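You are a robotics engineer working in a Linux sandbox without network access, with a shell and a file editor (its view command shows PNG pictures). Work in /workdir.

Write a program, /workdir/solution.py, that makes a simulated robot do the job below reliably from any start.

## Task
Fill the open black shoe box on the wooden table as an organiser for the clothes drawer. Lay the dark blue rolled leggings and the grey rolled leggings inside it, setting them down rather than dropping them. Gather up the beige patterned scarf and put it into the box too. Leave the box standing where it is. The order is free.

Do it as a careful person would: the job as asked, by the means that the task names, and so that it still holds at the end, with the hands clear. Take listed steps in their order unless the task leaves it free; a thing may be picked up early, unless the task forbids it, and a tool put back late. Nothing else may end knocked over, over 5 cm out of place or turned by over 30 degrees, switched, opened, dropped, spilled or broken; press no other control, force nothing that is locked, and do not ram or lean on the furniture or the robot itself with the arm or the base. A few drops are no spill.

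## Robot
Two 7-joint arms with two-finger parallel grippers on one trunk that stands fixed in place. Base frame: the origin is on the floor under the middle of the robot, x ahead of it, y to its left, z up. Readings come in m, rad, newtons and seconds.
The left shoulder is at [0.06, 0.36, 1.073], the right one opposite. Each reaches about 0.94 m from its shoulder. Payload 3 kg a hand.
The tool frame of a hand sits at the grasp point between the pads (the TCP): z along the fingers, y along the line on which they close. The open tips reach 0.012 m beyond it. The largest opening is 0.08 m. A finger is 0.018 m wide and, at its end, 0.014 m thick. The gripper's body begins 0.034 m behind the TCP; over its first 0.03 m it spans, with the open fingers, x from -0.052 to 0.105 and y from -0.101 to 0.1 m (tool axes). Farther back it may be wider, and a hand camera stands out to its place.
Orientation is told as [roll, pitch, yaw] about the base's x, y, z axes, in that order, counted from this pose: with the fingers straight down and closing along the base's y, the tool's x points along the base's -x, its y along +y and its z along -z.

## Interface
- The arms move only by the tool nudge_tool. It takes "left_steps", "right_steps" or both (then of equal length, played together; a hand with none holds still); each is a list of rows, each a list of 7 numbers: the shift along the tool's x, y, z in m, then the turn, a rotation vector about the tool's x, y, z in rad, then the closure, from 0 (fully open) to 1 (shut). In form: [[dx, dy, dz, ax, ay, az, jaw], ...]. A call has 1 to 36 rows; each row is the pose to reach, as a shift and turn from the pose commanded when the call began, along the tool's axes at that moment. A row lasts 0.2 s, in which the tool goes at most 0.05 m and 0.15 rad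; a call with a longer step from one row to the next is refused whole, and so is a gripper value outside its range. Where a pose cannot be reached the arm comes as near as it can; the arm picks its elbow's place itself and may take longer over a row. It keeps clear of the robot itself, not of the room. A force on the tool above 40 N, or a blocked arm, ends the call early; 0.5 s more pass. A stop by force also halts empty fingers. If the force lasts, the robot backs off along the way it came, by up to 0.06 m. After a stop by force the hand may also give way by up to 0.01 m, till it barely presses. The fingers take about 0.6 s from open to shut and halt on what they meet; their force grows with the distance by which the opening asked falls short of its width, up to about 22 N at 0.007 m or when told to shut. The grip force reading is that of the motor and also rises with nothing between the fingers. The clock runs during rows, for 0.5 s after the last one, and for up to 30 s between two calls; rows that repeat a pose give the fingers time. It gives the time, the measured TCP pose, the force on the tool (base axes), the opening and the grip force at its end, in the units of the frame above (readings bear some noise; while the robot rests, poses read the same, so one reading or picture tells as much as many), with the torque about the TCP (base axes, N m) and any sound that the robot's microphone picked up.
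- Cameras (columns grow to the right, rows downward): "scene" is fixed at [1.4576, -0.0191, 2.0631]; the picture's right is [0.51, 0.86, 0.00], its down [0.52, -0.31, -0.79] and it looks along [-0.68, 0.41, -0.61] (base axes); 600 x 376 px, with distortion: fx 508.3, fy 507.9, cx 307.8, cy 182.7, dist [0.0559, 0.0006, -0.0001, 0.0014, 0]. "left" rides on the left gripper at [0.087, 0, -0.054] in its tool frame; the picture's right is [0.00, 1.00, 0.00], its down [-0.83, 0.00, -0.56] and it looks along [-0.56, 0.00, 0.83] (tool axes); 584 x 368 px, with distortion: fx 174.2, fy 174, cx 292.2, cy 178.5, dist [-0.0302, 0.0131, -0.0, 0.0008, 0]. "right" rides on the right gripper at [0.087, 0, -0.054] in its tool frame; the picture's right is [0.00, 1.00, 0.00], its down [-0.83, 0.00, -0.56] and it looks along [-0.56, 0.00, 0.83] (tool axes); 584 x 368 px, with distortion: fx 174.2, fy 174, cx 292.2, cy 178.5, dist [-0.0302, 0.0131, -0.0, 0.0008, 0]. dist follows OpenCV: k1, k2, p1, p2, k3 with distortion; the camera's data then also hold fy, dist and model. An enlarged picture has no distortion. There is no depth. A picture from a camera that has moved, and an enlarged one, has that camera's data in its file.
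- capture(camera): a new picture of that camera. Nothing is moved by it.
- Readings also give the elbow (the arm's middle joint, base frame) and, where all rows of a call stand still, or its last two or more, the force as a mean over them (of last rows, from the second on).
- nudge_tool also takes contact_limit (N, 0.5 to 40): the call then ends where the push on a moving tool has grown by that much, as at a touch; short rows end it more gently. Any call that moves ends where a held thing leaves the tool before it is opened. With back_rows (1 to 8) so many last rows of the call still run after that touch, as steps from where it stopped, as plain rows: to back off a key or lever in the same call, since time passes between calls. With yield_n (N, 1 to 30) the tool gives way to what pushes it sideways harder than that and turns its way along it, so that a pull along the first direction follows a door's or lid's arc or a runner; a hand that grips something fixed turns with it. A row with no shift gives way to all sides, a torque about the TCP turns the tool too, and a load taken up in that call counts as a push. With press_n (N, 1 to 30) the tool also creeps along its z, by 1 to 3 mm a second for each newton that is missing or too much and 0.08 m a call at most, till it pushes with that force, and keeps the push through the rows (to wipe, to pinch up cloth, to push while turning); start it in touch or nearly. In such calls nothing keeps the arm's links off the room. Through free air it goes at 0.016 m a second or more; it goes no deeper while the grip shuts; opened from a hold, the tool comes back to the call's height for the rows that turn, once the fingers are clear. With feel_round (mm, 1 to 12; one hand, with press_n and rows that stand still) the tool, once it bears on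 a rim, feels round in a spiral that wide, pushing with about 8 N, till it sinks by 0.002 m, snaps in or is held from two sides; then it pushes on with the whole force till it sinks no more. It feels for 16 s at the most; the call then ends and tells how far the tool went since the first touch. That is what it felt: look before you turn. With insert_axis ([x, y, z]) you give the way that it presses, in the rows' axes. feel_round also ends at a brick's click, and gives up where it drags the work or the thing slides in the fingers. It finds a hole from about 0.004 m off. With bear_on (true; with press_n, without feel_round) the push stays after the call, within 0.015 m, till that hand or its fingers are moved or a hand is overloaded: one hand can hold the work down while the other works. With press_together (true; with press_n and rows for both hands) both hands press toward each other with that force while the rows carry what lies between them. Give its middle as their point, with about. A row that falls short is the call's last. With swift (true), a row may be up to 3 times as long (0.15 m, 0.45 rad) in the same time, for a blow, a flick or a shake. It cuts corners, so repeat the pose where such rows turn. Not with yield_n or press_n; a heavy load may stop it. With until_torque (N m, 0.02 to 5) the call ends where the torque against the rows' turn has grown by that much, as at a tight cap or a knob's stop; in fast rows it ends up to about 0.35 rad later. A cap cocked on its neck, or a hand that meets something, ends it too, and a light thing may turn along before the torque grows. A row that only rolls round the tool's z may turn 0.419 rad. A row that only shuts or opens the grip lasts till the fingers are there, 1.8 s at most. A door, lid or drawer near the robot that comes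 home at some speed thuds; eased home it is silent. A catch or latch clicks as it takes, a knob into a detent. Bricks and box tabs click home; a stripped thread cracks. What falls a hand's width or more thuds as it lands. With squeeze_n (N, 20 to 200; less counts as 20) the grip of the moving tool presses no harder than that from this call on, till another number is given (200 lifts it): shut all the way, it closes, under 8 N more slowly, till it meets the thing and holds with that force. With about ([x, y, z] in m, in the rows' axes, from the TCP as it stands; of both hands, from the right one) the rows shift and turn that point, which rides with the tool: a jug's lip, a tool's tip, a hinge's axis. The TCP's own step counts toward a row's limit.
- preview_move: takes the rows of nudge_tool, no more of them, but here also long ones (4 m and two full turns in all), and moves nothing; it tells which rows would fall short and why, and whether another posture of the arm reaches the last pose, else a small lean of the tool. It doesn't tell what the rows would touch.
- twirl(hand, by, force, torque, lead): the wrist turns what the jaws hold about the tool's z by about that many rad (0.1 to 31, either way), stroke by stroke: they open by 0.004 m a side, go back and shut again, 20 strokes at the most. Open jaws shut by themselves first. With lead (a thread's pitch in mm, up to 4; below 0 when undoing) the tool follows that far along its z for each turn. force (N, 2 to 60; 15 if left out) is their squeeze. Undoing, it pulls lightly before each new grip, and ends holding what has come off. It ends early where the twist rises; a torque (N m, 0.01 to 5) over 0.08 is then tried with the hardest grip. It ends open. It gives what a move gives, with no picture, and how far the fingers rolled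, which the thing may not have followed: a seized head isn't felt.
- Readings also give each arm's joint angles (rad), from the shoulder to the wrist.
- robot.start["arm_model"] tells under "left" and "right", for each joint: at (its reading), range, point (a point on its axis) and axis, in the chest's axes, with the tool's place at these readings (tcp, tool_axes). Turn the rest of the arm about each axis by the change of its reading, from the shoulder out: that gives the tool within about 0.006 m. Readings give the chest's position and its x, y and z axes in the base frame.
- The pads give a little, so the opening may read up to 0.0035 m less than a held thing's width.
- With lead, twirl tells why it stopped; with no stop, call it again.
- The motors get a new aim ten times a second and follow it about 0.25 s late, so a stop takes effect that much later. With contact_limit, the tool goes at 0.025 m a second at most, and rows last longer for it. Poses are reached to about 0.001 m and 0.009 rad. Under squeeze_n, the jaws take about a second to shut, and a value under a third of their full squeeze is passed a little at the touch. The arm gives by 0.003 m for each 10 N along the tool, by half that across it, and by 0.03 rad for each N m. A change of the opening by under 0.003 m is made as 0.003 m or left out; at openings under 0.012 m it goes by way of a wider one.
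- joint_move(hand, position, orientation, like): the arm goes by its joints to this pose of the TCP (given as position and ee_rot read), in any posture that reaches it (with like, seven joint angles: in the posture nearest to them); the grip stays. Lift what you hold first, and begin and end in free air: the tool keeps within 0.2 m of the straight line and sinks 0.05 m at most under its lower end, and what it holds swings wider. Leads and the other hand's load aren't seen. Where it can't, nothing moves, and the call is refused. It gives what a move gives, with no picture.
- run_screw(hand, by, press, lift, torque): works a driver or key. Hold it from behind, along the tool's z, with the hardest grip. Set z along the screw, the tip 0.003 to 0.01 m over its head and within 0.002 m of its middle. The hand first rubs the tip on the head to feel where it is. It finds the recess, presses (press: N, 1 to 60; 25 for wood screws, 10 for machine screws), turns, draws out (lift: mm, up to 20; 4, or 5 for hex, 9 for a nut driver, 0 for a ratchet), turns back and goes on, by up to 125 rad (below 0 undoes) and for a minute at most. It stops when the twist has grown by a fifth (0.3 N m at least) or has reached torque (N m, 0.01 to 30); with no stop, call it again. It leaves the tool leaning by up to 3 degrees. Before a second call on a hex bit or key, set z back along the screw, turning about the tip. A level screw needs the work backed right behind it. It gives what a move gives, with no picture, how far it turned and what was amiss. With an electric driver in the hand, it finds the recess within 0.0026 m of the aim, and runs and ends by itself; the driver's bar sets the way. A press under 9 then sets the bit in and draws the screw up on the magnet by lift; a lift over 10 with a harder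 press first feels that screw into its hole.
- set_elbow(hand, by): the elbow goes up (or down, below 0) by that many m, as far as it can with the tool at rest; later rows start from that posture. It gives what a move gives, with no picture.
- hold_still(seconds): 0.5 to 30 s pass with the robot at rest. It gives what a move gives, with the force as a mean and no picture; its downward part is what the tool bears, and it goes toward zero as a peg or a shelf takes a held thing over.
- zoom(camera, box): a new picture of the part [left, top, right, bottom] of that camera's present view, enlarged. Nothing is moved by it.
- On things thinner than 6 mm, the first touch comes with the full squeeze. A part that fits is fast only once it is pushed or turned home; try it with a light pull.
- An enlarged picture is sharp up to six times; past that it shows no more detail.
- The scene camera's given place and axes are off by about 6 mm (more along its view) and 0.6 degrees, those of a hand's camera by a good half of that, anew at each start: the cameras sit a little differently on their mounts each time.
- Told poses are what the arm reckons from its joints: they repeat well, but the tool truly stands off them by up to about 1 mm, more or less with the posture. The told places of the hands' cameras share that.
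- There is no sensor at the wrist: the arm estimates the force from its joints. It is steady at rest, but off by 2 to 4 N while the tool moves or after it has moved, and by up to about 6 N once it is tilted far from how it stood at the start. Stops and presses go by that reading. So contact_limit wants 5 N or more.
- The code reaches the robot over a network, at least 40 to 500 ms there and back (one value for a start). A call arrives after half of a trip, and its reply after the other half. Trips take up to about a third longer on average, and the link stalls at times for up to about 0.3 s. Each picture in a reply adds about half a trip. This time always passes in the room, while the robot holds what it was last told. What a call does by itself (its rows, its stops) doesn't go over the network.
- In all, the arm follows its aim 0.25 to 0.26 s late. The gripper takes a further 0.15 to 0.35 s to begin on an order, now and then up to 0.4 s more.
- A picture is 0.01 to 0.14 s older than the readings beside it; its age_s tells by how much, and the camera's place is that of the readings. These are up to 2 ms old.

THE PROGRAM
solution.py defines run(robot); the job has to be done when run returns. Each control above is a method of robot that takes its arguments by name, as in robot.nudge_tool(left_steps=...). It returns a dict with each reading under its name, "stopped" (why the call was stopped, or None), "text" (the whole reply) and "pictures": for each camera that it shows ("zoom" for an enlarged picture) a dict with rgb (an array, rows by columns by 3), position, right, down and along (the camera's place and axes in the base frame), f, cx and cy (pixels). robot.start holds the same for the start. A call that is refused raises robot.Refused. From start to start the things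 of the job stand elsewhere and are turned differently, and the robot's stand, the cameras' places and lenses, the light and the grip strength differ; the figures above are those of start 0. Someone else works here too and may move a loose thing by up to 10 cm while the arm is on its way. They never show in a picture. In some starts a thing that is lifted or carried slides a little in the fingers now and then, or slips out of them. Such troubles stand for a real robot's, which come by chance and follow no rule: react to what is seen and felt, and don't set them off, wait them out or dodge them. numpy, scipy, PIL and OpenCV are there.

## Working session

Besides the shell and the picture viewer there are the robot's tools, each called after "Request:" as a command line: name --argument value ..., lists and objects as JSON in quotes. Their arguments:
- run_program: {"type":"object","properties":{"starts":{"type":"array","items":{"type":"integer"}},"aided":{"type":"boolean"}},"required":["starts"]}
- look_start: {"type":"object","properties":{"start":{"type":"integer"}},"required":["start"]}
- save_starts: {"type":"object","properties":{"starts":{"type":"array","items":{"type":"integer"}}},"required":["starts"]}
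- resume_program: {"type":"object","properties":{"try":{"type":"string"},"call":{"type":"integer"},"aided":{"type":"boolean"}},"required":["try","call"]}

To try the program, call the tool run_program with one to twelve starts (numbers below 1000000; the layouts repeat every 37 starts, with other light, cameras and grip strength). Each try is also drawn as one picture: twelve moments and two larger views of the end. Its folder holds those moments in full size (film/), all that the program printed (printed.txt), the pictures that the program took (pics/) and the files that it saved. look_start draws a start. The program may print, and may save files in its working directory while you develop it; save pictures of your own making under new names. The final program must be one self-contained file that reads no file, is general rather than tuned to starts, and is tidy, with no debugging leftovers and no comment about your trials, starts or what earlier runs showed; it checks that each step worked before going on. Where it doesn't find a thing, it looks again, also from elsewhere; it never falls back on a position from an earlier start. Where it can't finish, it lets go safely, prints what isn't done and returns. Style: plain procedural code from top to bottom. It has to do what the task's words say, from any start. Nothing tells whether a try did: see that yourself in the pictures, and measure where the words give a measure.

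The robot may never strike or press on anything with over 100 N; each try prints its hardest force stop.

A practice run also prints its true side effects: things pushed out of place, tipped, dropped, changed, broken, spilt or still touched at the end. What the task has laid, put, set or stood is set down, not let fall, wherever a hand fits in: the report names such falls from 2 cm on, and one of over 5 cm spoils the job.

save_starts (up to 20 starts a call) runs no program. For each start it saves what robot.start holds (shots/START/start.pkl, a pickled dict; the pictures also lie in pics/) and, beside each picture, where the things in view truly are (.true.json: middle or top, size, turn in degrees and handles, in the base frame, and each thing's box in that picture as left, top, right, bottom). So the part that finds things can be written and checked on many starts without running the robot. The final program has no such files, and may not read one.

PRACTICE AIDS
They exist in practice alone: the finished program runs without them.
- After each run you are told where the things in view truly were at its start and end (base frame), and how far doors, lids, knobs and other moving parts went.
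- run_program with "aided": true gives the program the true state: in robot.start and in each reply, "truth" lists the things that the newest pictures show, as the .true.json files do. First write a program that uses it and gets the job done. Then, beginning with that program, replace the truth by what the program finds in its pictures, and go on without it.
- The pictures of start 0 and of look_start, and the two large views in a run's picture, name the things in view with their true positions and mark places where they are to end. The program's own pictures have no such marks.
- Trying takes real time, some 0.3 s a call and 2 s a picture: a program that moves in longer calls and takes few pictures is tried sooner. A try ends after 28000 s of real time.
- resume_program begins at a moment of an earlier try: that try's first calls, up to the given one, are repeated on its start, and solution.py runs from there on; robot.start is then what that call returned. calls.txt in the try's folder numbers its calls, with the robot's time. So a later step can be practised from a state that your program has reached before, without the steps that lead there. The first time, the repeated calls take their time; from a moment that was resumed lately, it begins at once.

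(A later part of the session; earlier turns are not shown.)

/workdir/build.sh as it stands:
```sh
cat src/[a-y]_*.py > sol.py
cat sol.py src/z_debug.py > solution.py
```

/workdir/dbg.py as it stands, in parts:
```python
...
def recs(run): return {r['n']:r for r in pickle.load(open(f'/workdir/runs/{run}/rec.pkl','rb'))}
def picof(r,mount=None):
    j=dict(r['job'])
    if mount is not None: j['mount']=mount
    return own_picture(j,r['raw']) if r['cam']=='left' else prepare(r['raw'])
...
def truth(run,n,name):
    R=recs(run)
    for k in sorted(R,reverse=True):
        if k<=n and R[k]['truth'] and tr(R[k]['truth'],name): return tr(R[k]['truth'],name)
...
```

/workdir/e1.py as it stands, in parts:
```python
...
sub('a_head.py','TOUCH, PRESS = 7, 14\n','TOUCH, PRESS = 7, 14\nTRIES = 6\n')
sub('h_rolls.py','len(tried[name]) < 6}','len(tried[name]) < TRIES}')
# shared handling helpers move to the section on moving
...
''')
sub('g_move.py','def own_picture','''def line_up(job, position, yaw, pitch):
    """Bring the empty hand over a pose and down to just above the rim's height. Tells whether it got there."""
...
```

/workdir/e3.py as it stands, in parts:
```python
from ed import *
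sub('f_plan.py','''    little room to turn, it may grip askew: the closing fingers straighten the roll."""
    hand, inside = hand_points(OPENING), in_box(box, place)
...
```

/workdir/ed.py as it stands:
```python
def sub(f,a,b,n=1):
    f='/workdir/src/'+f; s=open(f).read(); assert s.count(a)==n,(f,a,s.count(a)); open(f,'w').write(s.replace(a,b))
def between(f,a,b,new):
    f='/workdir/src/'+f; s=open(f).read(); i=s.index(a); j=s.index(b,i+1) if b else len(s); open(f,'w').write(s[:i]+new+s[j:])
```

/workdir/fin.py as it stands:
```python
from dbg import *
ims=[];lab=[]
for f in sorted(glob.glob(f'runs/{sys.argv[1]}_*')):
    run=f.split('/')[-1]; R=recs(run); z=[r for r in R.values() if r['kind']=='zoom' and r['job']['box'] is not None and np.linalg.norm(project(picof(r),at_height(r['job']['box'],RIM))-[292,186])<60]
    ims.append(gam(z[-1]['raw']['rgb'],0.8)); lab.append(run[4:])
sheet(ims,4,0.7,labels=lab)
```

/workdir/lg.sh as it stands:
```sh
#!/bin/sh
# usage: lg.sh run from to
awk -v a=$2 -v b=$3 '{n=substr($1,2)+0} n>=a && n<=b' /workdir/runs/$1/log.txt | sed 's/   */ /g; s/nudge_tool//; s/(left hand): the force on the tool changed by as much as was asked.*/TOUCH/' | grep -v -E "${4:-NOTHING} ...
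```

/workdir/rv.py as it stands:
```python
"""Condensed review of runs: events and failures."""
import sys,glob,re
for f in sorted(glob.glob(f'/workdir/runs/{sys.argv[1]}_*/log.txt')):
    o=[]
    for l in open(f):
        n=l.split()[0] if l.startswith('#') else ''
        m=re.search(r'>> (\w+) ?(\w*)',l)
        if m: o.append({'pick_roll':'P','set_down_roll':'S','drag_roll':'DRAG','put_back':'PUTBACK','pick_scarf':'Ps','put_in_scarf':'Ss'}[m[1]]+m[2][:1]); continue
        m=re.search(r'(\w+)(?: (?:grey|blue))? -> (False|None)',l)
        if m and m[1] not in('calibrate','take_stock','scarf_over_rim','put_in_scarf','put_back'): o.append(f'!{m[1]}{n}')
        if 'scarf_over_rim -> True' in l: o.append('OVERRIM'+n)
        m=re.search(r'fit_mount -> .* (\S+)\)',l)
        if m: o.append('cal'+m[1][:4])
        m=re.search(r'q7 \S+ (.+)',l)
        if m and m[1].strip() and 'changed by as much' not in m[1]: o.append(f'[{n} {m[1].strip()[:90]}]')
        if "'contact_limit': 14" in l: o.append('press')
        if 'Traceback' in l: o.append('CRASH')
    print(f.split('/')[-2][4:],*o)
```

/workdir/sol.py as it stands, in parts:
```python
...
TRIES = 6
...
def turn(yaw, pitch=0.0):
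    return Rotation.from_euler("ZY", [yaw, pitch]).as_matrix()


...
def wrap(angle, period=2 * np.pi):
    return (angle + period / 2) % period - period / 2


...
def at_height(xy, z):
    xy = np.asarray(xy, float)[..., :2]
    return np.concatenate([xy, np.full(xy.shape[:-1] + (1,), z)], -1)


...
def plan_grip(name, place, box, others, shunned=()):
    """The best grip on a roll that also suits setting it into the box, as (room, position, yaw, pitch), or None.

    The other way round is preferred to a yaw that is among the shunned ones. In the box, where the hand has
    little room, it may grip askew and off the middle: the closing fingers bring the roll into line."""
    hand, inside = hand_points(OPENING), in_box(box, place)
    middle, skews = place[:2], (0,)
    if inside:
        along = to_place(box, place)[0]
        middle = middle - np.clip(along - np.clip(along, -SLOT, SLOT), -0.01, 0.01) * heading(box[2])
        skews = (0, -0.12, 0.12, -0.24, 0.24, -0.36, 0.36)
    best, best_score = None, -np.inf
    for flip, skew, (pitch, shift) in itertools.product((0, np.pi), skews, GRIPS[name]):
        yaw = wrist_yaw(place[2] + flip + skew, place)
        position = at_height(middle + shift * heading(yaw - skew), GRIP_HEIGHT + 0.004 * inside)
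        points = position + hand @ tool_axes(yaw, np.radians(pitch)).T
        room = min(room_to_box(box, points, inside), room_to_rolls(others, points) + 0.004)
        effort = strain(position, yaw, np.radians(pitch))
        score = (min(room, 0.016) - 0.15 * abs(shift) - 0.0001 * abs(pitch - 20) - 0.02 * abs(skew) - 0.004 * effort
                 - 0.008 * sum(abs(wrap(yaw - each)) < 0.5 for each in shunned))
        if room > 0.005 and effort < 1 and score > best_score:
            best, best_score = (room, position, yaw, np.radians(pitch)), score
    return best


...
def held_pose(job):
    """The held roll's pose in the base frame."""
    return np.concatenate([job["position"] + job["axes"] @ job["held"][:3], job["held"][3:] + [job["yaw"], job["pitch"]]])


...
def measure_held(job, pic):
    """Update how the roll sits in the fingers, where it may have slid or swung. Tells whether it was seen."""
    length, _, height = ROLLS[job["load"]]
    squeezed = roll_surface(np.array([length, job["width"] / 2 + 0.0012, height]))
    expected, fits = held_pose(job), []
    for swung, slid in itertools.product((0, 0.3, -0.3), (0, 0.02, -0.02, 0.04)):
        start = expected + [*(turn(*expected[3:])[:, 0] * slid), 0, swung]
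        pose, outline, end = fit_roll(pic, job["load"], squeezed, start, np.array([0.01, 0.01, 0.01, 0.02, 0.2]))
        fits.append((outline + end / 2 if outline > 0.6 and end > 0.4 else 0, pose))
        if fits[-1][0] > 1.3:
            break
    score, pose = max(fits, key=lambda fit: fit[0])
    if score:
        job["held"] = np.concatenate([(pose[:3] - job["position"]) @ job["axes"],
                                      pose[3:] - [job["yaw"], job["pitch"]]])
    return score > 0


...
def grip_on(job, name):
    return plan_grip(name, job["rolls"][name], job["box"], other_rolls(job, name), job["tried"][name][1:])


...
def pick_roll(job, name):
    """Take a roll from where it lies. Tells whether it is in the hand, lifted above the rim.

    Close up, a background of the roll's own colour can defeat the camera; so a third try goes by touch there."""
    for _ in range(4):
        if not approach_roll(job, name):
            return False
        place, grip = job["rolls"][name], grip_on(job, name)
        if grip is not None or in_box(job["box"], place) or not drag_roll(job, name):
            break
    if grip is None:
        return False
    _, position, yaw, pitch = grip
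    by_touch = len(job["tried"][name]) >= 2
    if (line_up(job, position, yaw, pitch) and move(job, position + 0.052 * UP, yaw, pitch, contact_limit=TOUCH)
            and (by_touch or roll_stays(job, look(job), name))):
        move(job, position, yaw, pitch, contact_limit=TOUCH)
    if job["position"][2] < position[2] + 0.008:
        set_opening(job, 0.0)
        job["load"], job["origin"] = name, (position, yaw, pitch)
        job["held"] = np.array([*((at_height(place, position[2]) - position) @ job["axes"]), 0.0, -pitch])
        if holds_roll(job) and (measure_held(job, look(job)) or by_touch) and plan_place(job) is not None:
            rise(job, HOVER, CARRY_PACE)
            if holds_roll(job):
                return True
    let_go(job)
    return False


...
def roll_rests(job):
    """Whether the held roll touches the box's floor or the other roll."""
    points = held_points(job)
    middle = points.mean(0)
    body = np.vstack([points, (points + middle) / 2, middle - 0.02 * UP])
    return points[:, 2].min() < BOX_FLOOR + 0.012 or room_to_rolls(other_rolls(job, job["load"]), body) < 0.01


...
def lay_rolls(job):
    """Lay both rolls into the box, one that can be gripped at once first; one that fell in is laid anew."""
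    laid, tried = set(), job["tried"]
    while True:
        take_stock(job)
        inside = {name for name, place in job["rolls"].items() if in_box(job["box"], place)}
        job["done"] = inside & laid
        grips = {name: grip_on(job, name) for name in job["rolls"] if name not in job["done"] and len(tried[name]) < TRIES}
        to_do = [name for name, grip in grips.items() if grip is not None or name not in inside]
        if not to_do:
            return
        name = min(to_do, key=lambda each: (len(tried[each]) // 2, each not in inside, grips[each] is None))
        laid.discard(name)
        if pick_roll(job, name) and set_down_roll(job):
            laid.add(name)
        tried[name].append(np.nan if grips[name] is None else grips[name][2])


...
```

View /workdir/pics/b.png

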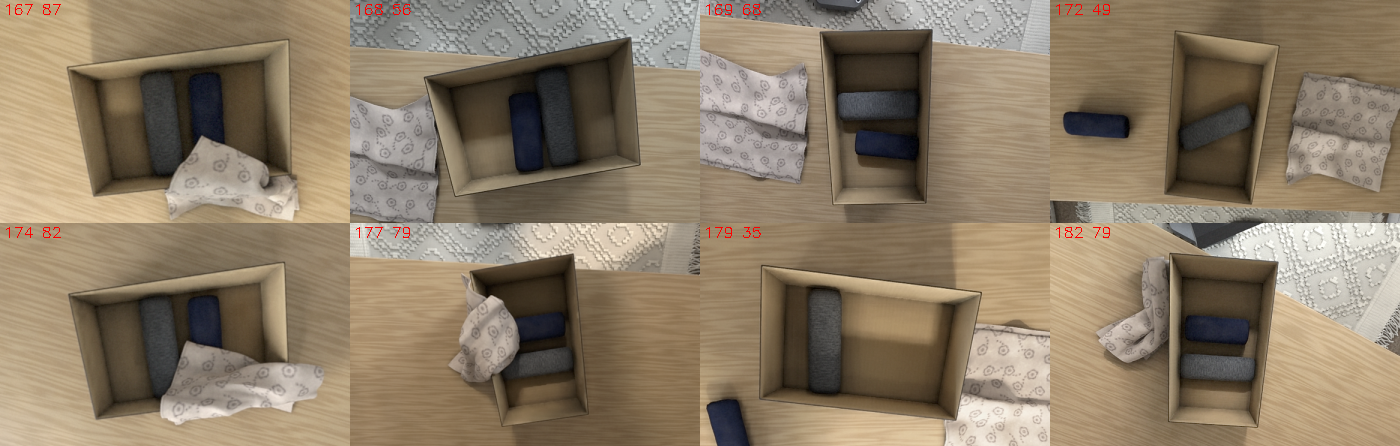

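View /workdir/pics/a.png

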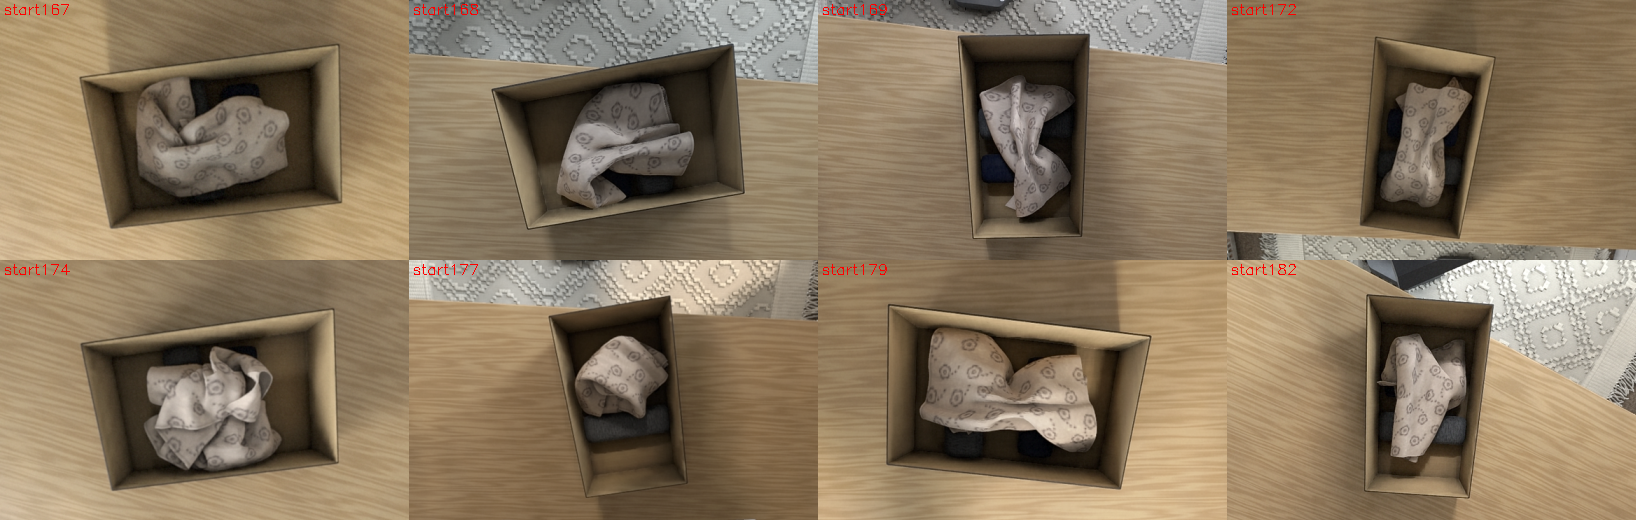

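```bash
cd /workdir; ./lg.sh 010_start172 46 73 'TRUE (scarf|box)|candidates|fit_roll|fit_box' | cut -c1-170; echo; ./lg.sh 010_start172 140 166 'TRUE (scarf|box)|candidates|fit_roll|fit_box'| cut -c1-170; python3 dbg.py 4 0.7 172:67,153,156,160
```

```text
#46 t88.3  [0.422, 0.7594, 1.1078] [-0.003, 0.351, 0.237] w 0.0801 g 0.0 F [-2.1, 0.7, -1.4] q7 -0.48 
#47 t93.1  [0.4032, 0.7346, 1.2502] [-0.002, 0.355, -2.318] w 0.0801 g 0.1 F [-0.2, -0.2, -0.5] q7 -3.136 
#49 t93.1 survey -> ({pic} {pic}) [0.446 0.781 0.706] 
#51 t93.1 take_stock -> None {grey:[0.440 0.783 2.780] blue:[0.233 0.980 2.330]} 
#51 t93.1 >> pick_roll blue
#52 t99.9  [0.3163, 0.8561, 1.1073] [-0.002, 0.356, 0.009] w 0.0801 g 0.0 F [0.2, -0.1, -0.4] q7 -0.904 
#53 t104.5  [0.2333, 0.9794, 0.9663] [0.002, 0.352, 2.326] w 0.0801 g 0.1 F [1.6, -2.0, 0.2] q7 0.791 
#54 t104.5 box_stands -> True 
#54 t104.5 approach_roll blue -> True 
#55 t106.0  [0.234, 0.9805, 0.966] [0.002, 0.352, 2.334] w 0.0801 g 0.0 F [0.8, -1.6, -0.9] q7 0.798 
#56 t107.2  [0.2336, 0.9818, 0.936] [-0.005, 0.344, 2.323] w 0.0801 g 0.0 F [1.2, -1.6, -0.9] q7 0.77 
#57 t110.4  {'contact_limit': 7} [0.2334, 0.9806, 0.87] [0.002, 0.345, 2.328] w 0.0801 g 0.2 F [0.9, -0.6, 1.3] q7 0.731 
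#58 t110.4 roll_stays blue -> True 
#59 t113.2  {'contact_limit': 7} [0.2342, 0.9807, 0.8172] [0.002, 0.356, 2.335] w 0.0801 g 0.0 F [0.8, -0.6, 0.1] q7 0.714 
#60 t115.7  [0.2342, 0.9807, 0.8176] [0.0, 0.354, 2.335] w 0.0437 g 39.5 F [0.4, -0.2, 0.9] q7 0.714 
#61 t115.7 measure_held -> True [0.002 0.000 -0.006 -0.004 -0.355] [0.234 0.980 0.824 2.331 -0.001]
#61 t115.7 plan_set_down blue -> ([0.417 0.751 0.817] 2.280 0.349) 
#62 t118.1  [0.2343, 0.9801, 0.9655] [0.0, 0.354, 2.335] w 0.0437 g 39.9 F [0.8, -0.7, -1.4] q7 0.794 
#62 t118.1 TRUE blue [0.235, 0.98, 0.968] 133.0 1 [0.948, 0.988]
#62 t118.1 pick_roll blue -> True 
#62 t118.1 >> set_down_roll
#62 t118.1 plan_set_down blue -> ([0.417 0.751 0.817] 2.280 0.349) 
#63 t121.3  [0.4172, 0.7504, 0.957] [-0.004, 0.347, 2.276] w 0.0437 g 39.5 F [-0.3, 0.1, -1.5] q7 1.073 
#63 t121.3 TRUE blue [0.418, 0.75, 0.959] 130.0 1 [0.939, 0.98]
#64 t121.3 measure_held -> True [0.002 0.000 -0.006 -0.005 -0.346] [0.417 0.751 0.963 2.271 0.001]
#64 t121.3 check_over_box -> True [0.446 0.782 0.703] 
#64 t121.3 plan_set_down blue -> ([0.415 0.755 0.817] 2.280 0.349) 
#65 t123.0  [0.4136, 0.755, 0.9563] [-0.002, 0.347, 2.276] w 0.0437 g 39.6 F [0.4, -0.6, -2.1] q7 1.065 
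#65 t123.0 TRUE blue [0.415, 0.754, 0.959] 130.0 1 [0.938, 0.979]
#66 t127.8  {'contact_limit': 7} [0.4149, 0.7541, 0.8596] [0.007, 0.351, 2.286] w 0.0437 g 39.7 F [0.6, -1.8, -1.3] q7 0.988 stopped in row 4 TOUCH
#66 t127.8 TRUE blue [0.416, 0.754, 0.862] 130.0 1 [0.841, 0.883]
#67 t127.8 measure_held -> True [0.003 -0.000 -0.008 -0.002 -0.376] [0.415 0.754 0.868 2.284 -0.025]
#67 t127.8 lower_roll -> False 
#67 t127.8 plan_set_down blue -> ([0.421 0.747 0.815] 2.273 0.393) 
#68 t130.0  [0.4147, 0.7538, 0.9542] [-0.005, 0.356, 2.283] w 0.0437 g 40.0 F [0.8, -1.3, -1.8] q7 1.066 
#68 t130.0 TRUE blue [0.416, 0.753, 0.957] 130.0 1 [0.935, 0.978]
#69 t131.2  [0.4207, 0.7473, 0.9593] [0.007, 0.391, 2.278] w 0.0437 g 39.3 F [1.0, -0.4, -1.1] q7 1.056 
#69 t131.2 TRUE blue [0.422, 0.747, 0.962] 130.0 2 [0.94, 0.983]
#70 t131.2 measure_held -> True [0.003 0.000 -0.007 -0.005 -0.376] [0.420 0.747 0.967 2.273 0.015]
#70 t131.2 check_over_box -> True [0.446 0.782 0.703] 
#70 t131.2 plan_set_down blue -> ([0.421 0.747 0.816] 2.276 0.393) 
#71 t132.8  [0.4207, 0.7475, 0.9565] [-0.003, 0.389, 2.274] w 0.0437 g 40.2 F [0.9, -0.5, -1.4] q7 1.047 
#71 t132.8 TRUE blue [0.421, 0.747, 0.959] 130.0 2 [0.937, 0.981]
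#72 t137.7  {'contact_limit': 7} [0.4217, 0.7472, 0.8608] [-0.003, 0.389, 2.274] w 0.0437 g 39.6 F [0.4, -0.7, -2.3] q7 0.939 stopped in row 4 TOUCH
#72 t137.7 TRUE blue [0.423, 0.747, 0.863] 130.0 1 [0.842, 0.884]
#73 t137.7 measure_held -> True [0.003 -0.001 -0.007 -0.006 -0.382] [0.422 0.748 0.869 2.268 0.007]
#73 t137.7 lower_roll -> False 
#73 t137.7 plan_set_down blue -> ([0.481 0.805 0.816] 2.281 0.393) 

#140 t272.6  [0.319, 0.8583, 1.1068] [-0.002, 0.347, -0.002] w 0.0798 g 0.1 F [-1.4, 1.5, -0.2] q7 -0.925 
#141 t277.2  [0.4034, 0.7354, 1.25] [-0.003, 0.347, -2.313] w 0.0798 g 0.0 F [-1.2, 0.4, -1.6] q7 -3.093 
#143 t277.2 survey -> ({pic} {pic}) [0.446 0.782 0.705] 
#145 t277.2 take_stock -> None {grey:[0.440 0.784 2.784] blue:[0.233 0.981 2.302]} 
#145 t277.2 >> pick_roll grey
#146 t282.8  [0.4401, 0.7839, 0.966] [-0.005, 0.344, -0.597] w 0.0798 g 0.1 F [0.1, 0.1, -0.3] q7 -1.096 
#147 t282.8 box_stands -> True 
#147 t282.8 approach_roll grey -> True 
#148 t284.4  [0.4412, 0.783, 0.966] [0.002, 0.351, -0.604] w 0.0798 g 0.1 F [-0.7, 0.7, -0.6] q7 -1.093 
#149 t285.6  [0.4409, 0.7832, 0.9356] [0.002, 0.353, -0.604] w 0.0798 g 0.0 F [-0.5, 0.2, -0.2] q7 -1.052 
#150 t288.6  {'contact_limit': 7} [0.4416, 0.7833, 0.8741] [0.002, 0.347, -0.611] w 0.0798 g 0.0 F [-0.4, 0.2, 0.1] q7 -0.997 
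#151 t291.3  {'contact_limit': 7} [0.4413, 0.783, 0.822] [0.0, 0.347, -0.605] w 0.0798 g 0.1 F [-0.8, 1.4, 0.5] q7 -0.939 
#152 t293.6  [0.4414, 0.7832, 0.8223] [-0.005, 0.346, -0.606] w 0.049 g 39.8 F [-1.0, 0.7, 0.8] q7 -0.944 
#152 t293.6 TRUE grey [0.439, 0.784, 0.824] -25.0 0 [0.804, 0.844]
#153 t293.6 measure_held -> False [0.000 0.000 0.000 0.000 -0.349] [0.441 0.783 0.822 -0.606 -0.003]
#153 t293.6 plan_set_down grey -> ([0.414 0.754 0.824] -0.864 0.349) 
#154 t296.3  [0.441, 0.783, 0.9654] [0.003, 0.344, -0.602] w 0.049 g 40.5 F [-0.4, -0.4, -2.4] q7 -1.091 
#154 t296.3 TRUE grey [0.439, 0.784, 0.967] -25.0 1 [0.947, 0.988]
#154 t296.3 pick_roll grey -> True 
#154 t296.3 >> set_down_roll
#154 t296.3 plan_set_down grey -> ([0.414 0.754 0.824] -0.867 0.349) 
#155 t298.0  [0.4136, 0.7544, 0.9579] [-0.003, 0.354, -0.867] w 0.049 g 40.8 F [-0.7, -0.2, -2.6] q7 -1.271 
#155 t298.0 TRUE grey [0.411, 0.756, 0.96] -40.0 1 [0.939, 0.981]
#156 t298.0 measure_held -> False [0.000 0.000 0.000 0.000 -0.349] [0.414 0.754 0.958 -0.867 0.005]
#157 t300.1  [0.4139, 0.7541, 1.0382] [-0.005, 0.354, -0.876] w 0.049 g 40.4 F [-0.9, 0.1, -2.8] q7 -1.377 
#157 t300.1 TRUE grey [0.412, 0.756, 1.04] -41.0 1 [1.019, 1.061]
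#158 t300.1 measure_held -> False [0.000 0.000 0.000 0.000 -0.349] [0.414 0.754 1.038 -0.876 0.005]
#159 t302.2  [0.4132, 0.7541, 1.1186] [0.005, 0.356, -0.873] w 0.049 g 39.6 F [-0.3, 1.2, -1.6] q7 -1.45 
#159 t302.2 TRUE grey [0.411, 0.756, 1.12] -41.0 1 [1.099, 1.142]
#160 t302.2 measure_held -> False [0.000 0.000 0.000 0.000 -0.349] [0.413 0.754 1.119 -0.873 0.007]
#160 t302.2 check_over_box -> False [0.446 0.782 0.705] 
#160 t302.2 >> put_back
#161 t304.3  [0.4406, 0.783, 1.1177] [-0.002, 0.344, -0.611] w 0.049 g 40.0 F [-0.8, -0.2, -2.4] q7 -1.23 
#161 t304.3 TRUE grey [0.438, 0.784, 1.12] -26.0 1 [1.099, 1.14]
#162 t306.5  [0.4413, 0.7846, 0.9659] [0.007, 0.346, -0.599] w 0.049 g 40.2 F [-0.7, 0.3, -2.0] q7 -1.08 
#162 t306.5 TRUE grey [0.439, 0.786, 0.968] -25.0 1 [0.947, 0.988]
#163 t312.1  {'contact_limit': 7} [0.4405, 0.7835, 0.8404] [-0.002, 0.352, -0.607] w 0.049 g 40.0 F [-0.7, -0.6, -1.5] q7 -0.953 
#163 t312.1 TRUE grey [0.438, 0.784, 0.842] -26.0 1 [0.821, 0.863]
#164 t315.1  {'contact_limit': 7} [0.4409, 0.7832, 0.8224] [-0.002, 0.349, -0.606] w 0.049 g 40.0 F [-0.8, 0.5, 0.0] q7 -0.934 
#164 t315.1 TRUE grey [0.438, 0.784, 0.824] -26.0 0 [0.804, 0.845]
#165 t316.5  [0.4409, 0.7832, 0.8224] [-0.002, 0.349, -0.606] w 0.0798 g 0.1 F [-0.5, 0.4, -0.2] q7 -0.934 
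#166 t318.3  [0.4408, 0.783, 0.9659] [-0.002, 0.349, -0.606] w 0.0798 g 0.2 F [0.5, -0.4, 0.4] q7 -1.091 
#166 t318.3 put_back -> None 
#166 t318.3 set_down_roll -> False 
```

View /workdir/pics/a.png

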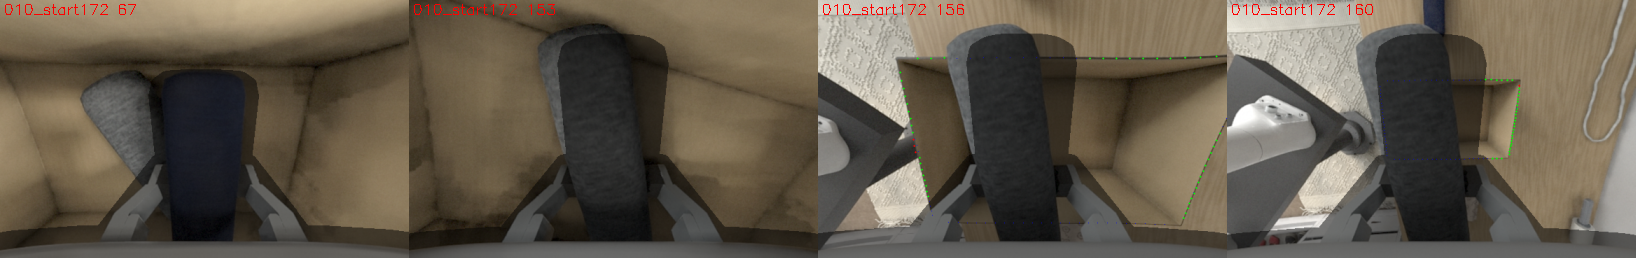

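```bash
cd /workdir; cat > e4.py <<'EOF'
from ed import *
sub('g_move.py','''    for swung, slid in itertools.product((0, 0.3, -0.3), (0, 0.02, -0.02, 0.04)):
        start = expected + [*(turn(*expected[3:])[:, 0] * slid), 0, swung]
''','''    for skew, swung, slid in itertools.product((0, 0.16, -0.16), (0, 0.3, -0.3), (0, 0.02, -0.02, 0.04)):
        start = expected + [*(turn(*expected[3:])[:, 0] * slid), skew, swung]
''')
sub('h_rolls.py','''        job["held"] = np.array([*((at_height(place, position[2]) - position) @ job["axes"]), 0.0, -pitch])
''','''        job["held"] = np.array([*((at_height(place, position[2]) - position) @ job["axes"]),
                                0.7 * wrap(place[2] - yaw, np.pi), -pitch])
''')
sub('h_rolls.py','body) < 0.01\n','body) < 0.017\n')
sub('h_rolls.py','(len(tried[each]) // 2, each not in inside, grips[each] is None)','(each not in inside, len(tried[each]) // 2, grips[each] is None)')
sub('f_plan.py','it may grip askew and off the middle: the closing fingers bring the roll into line."""','it may grip askew and off the middle."""')
EOF
python3 e4.py; sh build.sh
cat > t23.py <<'EOF'
from dbg import *
import time
R=recs('010_start172')
for n in (61,153,156,158,160):
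    j=dict(R[n]['job']); t=time.time(); ok=measure_held(j,picof(R[n])); print(n,ok,np.round(j['held'],3),np.round(held_pose(j),3),truth('010_start172',n,j['load'])['centre'],truth('010_start172',n,j['load'])['yaw'],round(time.time()-t,1))
EOF
python3 t23.py; awk 'length>120' sol.py
```

```text
61 True [ 0.002  0.    -0.006 -0.004 -0.355] [ 2.340e-01  9.800e-01  8.240e-01  2.331e+00 -1.000e-03] [0.235, 0.98, 0.82] 133.0 0.1
153 True [ 0.006 -0.003 -0.     0.17  -0.387] [ 0.435  0.784  0.825 -0.436 -0.041] [0.439, 0.784, 0.824] -25.0 0.5
156 True [ 0.006 -0.003 -0.001  0.167 -0.389] [ 0.408  0.756  0.961 -0.7   -0.035] [0.411, 0.756, 0.96] -40.0 0.5
158 True [ 0.006 -0.003 -0.     0.168 -0.393] [ 0.408  0.757  1.041 -0.708 -0.039] [0.412, 0.756, 1.04] -41.0 0.5
160 True [ 0.006 -0.003  0.     0.163 -0.39 ] [ 0.407  0.757  1.12  -0.71  -0.034] [0.411, 0.756, 1.12] -41.0 0.5
    return np.concatenate([job["position"] + job["axes"] @ job["held"][:3], job["held"][3:] + [job["yaw"], job["pitch"]]])
        grips = {name: grip_on(job, name) for name in job["rolls"] if name not in job["done"] and len(tried[name]) < TRIES}
```

```bash
cd /workdir; cat > e5.py <<'EOF'
from ed import *
sub('g_move.py','''    return np.concatenate([job["position"] + job["axes"] @ job["held"][:3], job["held"][3:] + [job["yaw"], job["pitch"]]])
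''','''    return np.append(job["position"] + job["axes"] @ job["held"][:3], job["held"][3:] + [job["yaw"], job["pitch"]])
''')
sub('h_rolls.py','''        grips = {name: grip_on(job, name) for name in job["rolls"] if name not in job["done"] and len(tried[name]) < TRIES}
''','''        grips = {name: grip_on(job, name) for name in job["rolls"]
                 if name not in job["done"] and len(tried[name]) < TRIES}
''')
EOF
python3 e5.py; sh build.sh; awk 'length>120' sol.py; grep -c FAKE solution.py
```

```text
0
```

Request:
run_program --starts '[205,206,209,211,214,216,217,218,219,221,188,191]'

```text
start 205: the program ran to its end; ended at 144 s after 82 calls; force stops 0; side effects: none; picture: runs/011_start205/film.png
truly, at the start (base frame, m): rolled leggings middle [0.426, 0.966, 0.82], turned 10.0 degrees; shoe box middle [0.372, 0.713, 0.858], turned 148.0 degrees; rolled leggings middle [0.128, 0.872, 0.82], turned -33.0 degrees; patterned scarf middle [0.664, 0.553, 0.807], its own corners (two of the hem, then the upper outer ends) [[0.684, 0.734, 0.801], [0.482, 0.545, 0.819], [0.652, 0.357, 0.806], [0.84, 0.537, 0.803]], the middle of its top edge [0.731, 0.446, 0.811], 34% lying open
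truly, at the end (base frame, m): rolled leggings middle [0.405, 0.687, 0.824], turned 58.0 degrees; shoe box middle [0.372, 0.713, 0.858], turned 148.0 degrees; rolled leggings middle [0.336, 0.735, 0.824], turned -121.0 degrees; patterned scarf middle [0.384, 0.7, 0.861], its own corners (two of the hem, then the upper outer ends) [[0.305, 0.769, 0.831], [0.298, 0.691, 0.843], [0.483, 0.695, 0.805], [0.459, 0.751, 0.847]], the middle of its top edge [0.485, 0.715, 0.827], 13% lying open

start 206: the program ran to its end; ended at 143 s after 80 calls; force stops 0; side effects: none; picture: runs/011_start206/film.png
truly, at the start (base frame, m): rolled leggings middle [0.248, 1.029, 0.82], turned 78.0 degrees; shoe box middle [0.37, 0.745, 0.858], turned -128.0 degrees; rolled leggings middle [0.027, 1.043, 0.82], turned -168.0 degrees; patterned scarf middle [0.593, 0.553, 0.807], its own corners (two of the hem, then the upper outer ends) [[0.613, 0.734, 0.801], [0.412, 0.545, 0.819], [0.581, 0.357, 0.806], [0.77, 0.537, 0.803]], the middle of its top edge [0.66, 0.446, 0.811], 34% lying open
truly, at the end (base frame, m): rolled leggings middle [0.398, 0.779, 0.824], turned 141.0 degrees; shoe box middle [0.37, 0.745, 0.858], turned -128.0 degrees; rolled leggings middle [0.346, 0.714, 0.824], turned 142.0 degrees; patterned scarf middle [0.376, 0.747, 0.854], its own corners (two of the hem, then the upper outer ends) [[0.295, 0.656, 0.805], [0.368, 0.655, 0.823], [0.503, 0.815, 0.805], [0.392, 0.847, 0.814]], the middle of its top edge [0.472, 0.816, 0.861], 14% lying open
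truly, parts that move: iron heat dial turns from 0 (shut) to 270 (open) degrees: 0 at the start, 0 to 0 on the way, 0 at the end

start 209: the program ran to its end; ended at 192 s after 99 calls; force stops 0; side effects: none; picture: runs/011_start209/film.png
truly, at the start (base frame, m): rolled leggings middle [0.235, 0.98, 0.82], turned 133.0 degrees; shoe box middle [0.446, 0.781, 0.858], turned 40.0 degrees; rolled leggings middle [0.008, 0.994, 0.82], turned -30.0 degrees; patterned scarf middle [0.664, 0.552, 0.807], its own corners (two of the hem, then the upper outer ends) [[0.684, 0.734, 0.801], [0.482, 0.545, 0.819], [0.652, 0.357, 0.806], [0.84, 0.537, 0.803]], the middle of its top edge [0.731, 0.446, 0.811], 34% lying open
truly, at the end (base frame, m): rolled leggings middle [0.48, 0.809, 0.824], turned 130.0 degrees; shoe box middle [0.446, 0.782, 0.858], turned 40.0 degrees; rolled leggings middle [0.416, 0.755, 0.824], turned -49.0 degrees; patterned scarf middle [0.456, 0.785, 0.857], its own corners (two of the hem, then the upper outer ends) [[0.352, 0.743, 0.806], [0.431, 0.695, 0.836], [0.595, 0.814, 0.805], [0.481, 0.877, 0.817]], the middle of its top edge [0.556, 0.832, 0.851], 15% lying open

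start 211: the program ran to its end; ended at 177 s after 86 calls; force stops 0; side effects: none; picture: runs/011_start211/film.png
truly, at the start (base frame, m): rolled leggings middle [0.134, 0.923, 0.82], turned -135.0 degrees; shoe box middle [0.402, 1.013, 0.858], turned 160.0 degrees; rolled leggings middle [0.072, 1.054, 0.82], turned 140.0 degrees; patterned scarf middle [0.593, 0.623, 0.807], its own corners (two of the hem, then the upper outer ends) [[0.613, 0.805, 0.801], [0.412, 0.615, 0.819], [0.581, 0.428, 0.806], [0.77, 0.607, 0.803]], the middle of its top edge [0.66, 0.516, 0.811], 34% lying open
truly, at the end (base frame, m): rolled leggings middle [0.444, 1.004, 0.824], turned 69.0 degrees; shoe box middle [0.402, 1.014, 0.858], turned 160.0 degrees; rolled leggings middle [0.363, 1.028, 0.824], turned 70.0 degrees; patterned scarf middle [0.406, 1.008, 0.853], its own corners (two of the hem, then the upper outer ends) [[0.294, 1.052, 0.805], [0.309, 0.988, 0.827], [0.512, 0.909, 0.805], [0.502, 1.04, 0.823]], the middle of its top edge [0.503, 0.942, 0.856], 15% lying open

start 214: the program ran to its end; ended at 180 s after 92 calls; force stops 0; side effects: none; picture: runs/011_start214/film.png
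truly, at the start (base frame, m): rolled leggings middle [0.371, 0.989, 0.82], turned 67.0 degrees; shoe box middle [0.419, 0.755, 0.858], turned 56.0 degrees; rolled leggings middle [0.034, 1.083, 0.82], turned -84.0 degrees; patterned scarf middle [0.664, 0.553, 0.807], its own corners (two of the hem, then the upper outer ends) [[0.684, 0.734, 0.801], [0.482, 0.545, 0.819], [0.652, 0.357, 0.806], [0.84, 0.537, 0.803]], the middle of its top edge [0.731, 0.446, 0.811], 34% lying open
truly, at the end (base frame, m): rolled leggings middle [0.392, 0.724, 0.824], turned -34.0 degrees; shoe box middle [0.419, 0.755, 0.858], turned 56.0 degrees; rolled leggings middle [0.443, 0.79, 0.824], turned -34.0 degrees; patterned scarf middle [0.421, 0.757, 0.854], its own corners (two of the hem, then the upper outer ends) [[0.345, 0.671, 0.805], [0.421, 0.666, 0.831], [0.557, 0.83, 0.805], [0.422, 0.854, 0.816]], the middle of its top edge [0.489, 0.844, 0.843], 16% lying open
truly, parts that move: iron heat dial turns from 0 (shut) to 270 (open) degrees: 0 at the start, 0 to 0 on the way, 0 at the end

start 216: the program ran to its end; ended at 180 s after 84 calls; force stops 0; side effects: none; picture: runs/011_start216/film.png
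truly, at the start (base frame, m): rolled leggings middle [0.222, 0.894, 0.82], turned -128.0 degrees; shoe box middle [0.532, 0.825, 0.858], turned 128.0 degrees; rolled leggings middle [0.021, 1.006, 0.82], turned 106.0 degrees; patterned scarf middle [0.664, 0.553, 0.807], its own corners (two of the hem, then the upper outer ends) [[0.684, 0.734, 0.801], [0.482, 0.545, 0.819], [0.652, 0.357, 0.806], [0.84, 0.537, 0.803]], the middle of its top edge [0.731, 0.446, 0.811], 34% lying open
truly, at the end (base frame, m): rolled leggings middle [0.553, 0.791, 0.824], turned -143.0 degrees; shoe box middle [0.533, 0.826, 0.858], turned 128.0 degrees; rolled leggings middle [0.507, 0.859, 0.824], turned 37.0 degrees; patterned scarf middle [0.532, 0.826, 0.855], its own corners (two of the hem, then the upper outer ends) [[0.511, 0.935, 0.805], [0.442, 0.848, 0.832], [0.577, 0.684, 0.805], [0.617, 0.795, 0.817]], the middle of its top edge [0.591, 0.731, 0.85], 16% lying open

start 217: the program ran to its end; ended at 149 s after 80 calls; force stops 0; side effects: none; picture: runs/011_start217/film.png
truly, at the start (base frame, m): rolled leggings middle [0.25, 0.967, 0.82], turned 146.0 degrees; shoe box middle [0.318, 0.743, 0.858], turned -135.0 degrees; rolled leggings middle [0.02, 0.942, 0.82], turned -48.0 degrees; patterned scarf middle [0.523, 0.553, 0.807], its own corners (two of the hem, then the upper outer ends) [[0.543, 0.734, 0.801], [0.341, 0.545, 0.819], [0.51, 0.357, 0.806], [0.699, 0.537, 0.803]], the middle of its top edge [0.589, 0.446, 0.811], 34% lying open
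truly, at the end (base frame, m): rolled leggings middle [0.35, 0.773, 0.824], turned 134.0 degrees; shoe box middle [0.318, 0.743, 0.858], turned -135.0 degrees; rolled leggings middle [0.29, 0.714, 0.824], turned -45.0 degrees; patterned scarf middle [0.319, 0.75, 0.855], its own corners (two of the hem, then the upper outer ends) [[0.234, 0.664, 0.805], [0.312, 0.652, 0.836], [0.439, 0.809, 0.811], [0.345, 0.84, 0.822]], the middle of its top edge [0.421, 0.803, 0.854], 15% lying open

start 218: the program ran to its end; ended at 165 s after 87 calls; force stops 0; side effects: none; picture: runs/011_start218/film.png
truly, at the start (base frame, m): rolled leggings middle [0.272, 1.004, 0.82], turned 62.0 degrees; shoe box middle [0.366, 0.815, 0.858], turned 40.0 degrees; rolled leggings middle [0.016, 1.112, 0.82], turned -96.0 degrees; patterned scarf middle [0.523, 0.623, 0.807], its own corners (two of the hem, then the upper outer ends) [[0.543, 0.805, 0.801], [0.341, 0.615, 0.819], [0.51, 0.428, 0.806], [0.699, 0.607, 0.803]], the middle of its top edge [0.589, 0.516, 0.811], 34% lying open
truly, at the end (base frame, m): rolled leggings middle [0.408, 0.831, 0.824], turned 130.0 degrees; shoe box middle [0.366, 0.815, 0.858], turned 40.0 degrees; rolled leggings middle [0.334, 0.792, 0.824], turned -49.0 degrees; patterned scarf middle [0.367, 0.821, 0.856], its own corners (two of the hem, then the upper outer ends) [[0.285, 0.77, 0.805], [0.347, 0.726, 0.833], [0.487, 0.836, 0.805], [0.376, 0.897, 0.809]], the middle of its top edge [0.457, 0.882, 0.845], 16% lying open
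truly, parts that move: iron heat dial turns from 0 (shut) to 270 (open) degrees: 0 at the start, 0 to 0 on the way, 0 at the end

start 219: the program ran to its end; ended at 159 s after 80 calls; force stops 0; side effects: none; picture: runs/011_start219/film.png
truly, at the start (base frame, m): rolled leggings middle [-0.019, 0.879, 0.82], turned -139.0 degrees; shoe box middle [0.201, 0.757, 0.858], turned -114.0 degrees; rolled leggings middle [-0.029, 1.118, 0.82], turned -31.0 degrees; patterned scarf middle [0.452, 0.553, 0.807], its own corners (two of the hem, then the upper outer ends) [[0.472, 0.734, 0.801], [0.27, 0.545, 0.819], [0.44, 0.357, 0.806], [0.628, 0.537, 0.803]], the middle of its top edge [0.519, 0.446, 0.811], 34% lying open
truly, at the end (base frame, m): rolled leggings middle [0.184, 0.718, 0.824], turned 156.0 degrees; shoe box middle [0.201, 0.757, 0.858], turned -114.0 degrees; rolled leggings middle [0.218, 0.796, 0.824], turned -24.0 degrees; patterned scarf middle [0.204, 0.766, 0.858], its own corners (two of the hem, then the upper outer ends) [[0.138, 0.684, 0.811], [0.224, 0.662, 0.828], [0.287, 0.851, 0.805], [0.203, 0.864, 0.808]], the middle of its top edge [0.273, 0.858, 0.85], 14% lying open

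start 221: the program ran to its end; ended at 166 s after 94 calls; force stops 0; side effects: none; picture: runs/011_start221/film.png
truly, at the start (base frame, m): rolled leggings middle [0.01, 0.998, 0.82], turned 41.0 degrees; shoe box middle [0.397, 0.868, 0.858], turned -154.0 degrees; rolled leggings middle [0.085, 0.862, 0.82], turned -157.0 degrees; patterned scarf middle [0.523, 0.553, 0.807], its own corners (two of the hem, then the upper outer ends) [[0.543, 0.734, 0.801], [0.341, 0.545, 0.819], [0.51, 0.357, 0.806], [0.699, 0.537, 0.803]], the middle of its top edge [0.589, 0.446, 0.811], 34% lying open
truly, at the end (base frame, m): rolled leggings middle [0.437, 0.882, 0.824], turned 116.0 degrees; shoe box middle [0.397, 0.869, 0.858], turned -154.0 degrees; rolled leggings middle [0.36, 0.85, 0.824], turned 117.0 degrees; patterned scarf middle [0.407, 0.866, 0.853], its own corners (two of the hem, then the upper outer ends) [[0.293, 0.84, 0.805], [0.365, 0.784, 0.835], [0.552, 0.867, 0.805], [0.44, 0.961, 0.826]], the middle of its top edge [0.516, 0.892, 0.849], 16% lying open

start 188: the program ran to its end; ended at 149 s after 86 calls; force stops 0; side effects: none; picture: runs/011_start188/film.png
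truly, at the start (base frame, m): rolled leggings middle [0.278, 0.698, 0.82], turned 145.0 degrees; shoe box middle [0.484, 0.929, 0.858], turned -113.0 degrees; rolled leggings middle [0.059, 0.879, 0.82], turned 6.0 degrees; patterned scarf middle [0.594, 0.552, 0.807], its own corners (two of the hem, then the upper outer ends) [[0.613, 0.734, 0.801], [0.412, 0.545, 0.819], [0.581, 0.357, 0.806], [0.77, 0.537, 0.803]], the middle of its top edge [0.66, 0.446, 0.811], 34% lying open
truly, at the end (base frame, m): rolled leggings middle [0.468, 0.893, 0.824], turned 156.0 degrees; shoe box middle [0.484, 0.929, 0.858], turned -113.0 degrees; rolled leggings middle [0.499, 0.969, 0.824], turned -23.0 degrees; patterned scarf middle [0.489, 0.924, 0.855], its own corners (two of the hem, then the upper outer ends) [[0.556, 1.025, 0.811], [0.462, 1.015, 0.841], [0.392, 0.874, 0.805], [0.501, 0.841, 0.806]], the middle of its top edge [0.415, 0.839, 0.848], 15% lying open

start 191: the program ran to its end; ended at 147 s after 81 calls; force stops 0; side effects: none; picture: runs/011_start191/film.png
truly, at the start (base frame, m): rolled leggings middle [0.286, 0.954, 0.82], turned 27.0 degrees; shoe box middle [0.52, 0.899, 0.858], turned 65.0 degrees; rolled leggings middle [-0.03, 1.089, 0.82], turned -75.0 degrees; patterned scarf middle [0.593, 0.553, 0.807], its own corners (two of the hem, then the upper outer ends) [[0.613, 0.734, 0.801], [0.412, 0.545, 0.819], [0.581, 0.357, 0.806], [0.77, 0.537, 0.803]], the middle of its top edge [0.66, 0.446, 0.811], 34% lying open
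truly, at the end (base frame, m): rolled leggings middle [0.536, 0.934, 0.824], turned -26.0 degrees; shoe box middle [0.52, 0.899, 0.858], turned 65.0 degrees; rolled leggings middle [0.503, 0.862, 0.824], turned -25.0 degrees; patterned scarf middle [0.517, 0.894, 0.853], its own corners (two of the hem, then the upper outer ends) [[0.582, 0.996, 0.805], [0.495, 0.986, 0.843], [0.407, 0.816, 0.807], [0.521, 0.798, 0.816]], the middle of its top edge [0.458, 0.796, 0.847], 13% lying open
truly, parts that move: iron heat dial turns from 0 (shut) to 270 (open) degrees: 0 at the start, 0 to 0 on the way, 0 at the end
```

```bash
cd /workdir; python3 rv.py 011; python3 fin.py 011; ls runs/011_start205 runs/011_start205/film
```

```text
start188 cal0.56 Pb S Pg S Ps Ss
start191 cal0.22 Pg S Pb S Ps Ss
start205 cal0.08 Pg S Pb S Ps Ss
start206 cal0.12 Pg S Pb S Ps Ss
start209 cal0.59 Pg !roll_stays#22 !pick_roll#23 Pg S Pb S Ps Ss
start211 cal0.13 Pg S Pb S Ps Ss
start214 cal0.29 Pg !roll_stays#21 !pick_roll#22 Pg S Pb S Ps Ss
start216 cal0.07 Pg S Pb S Ps Ss
start217 cal0.05 Pg S Pb S Ps Ss
start218 cal0.48 Pg S !lower_roll#31 Pb S Ps Ss
start219 cal0.49 Pg S Pb S Ps Ss
start221 cal0.02 Pg !roll_stays#21 !pick_roll#22 Pg S Pb S Ps Ss
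runs/011_start205:
calls.txt
film
film.png
log.txt
pics
printed.txt
rec.pkl
solution.py

runs/011_start205/film:
00_0s.png
01_7s.png
02_19s.png
03_32s.png
04_44s.png
05_58s.png
06_71s.png
07_82s.png
08_96s.png
09_109s.png
10_126s.png
11_144s.png
```

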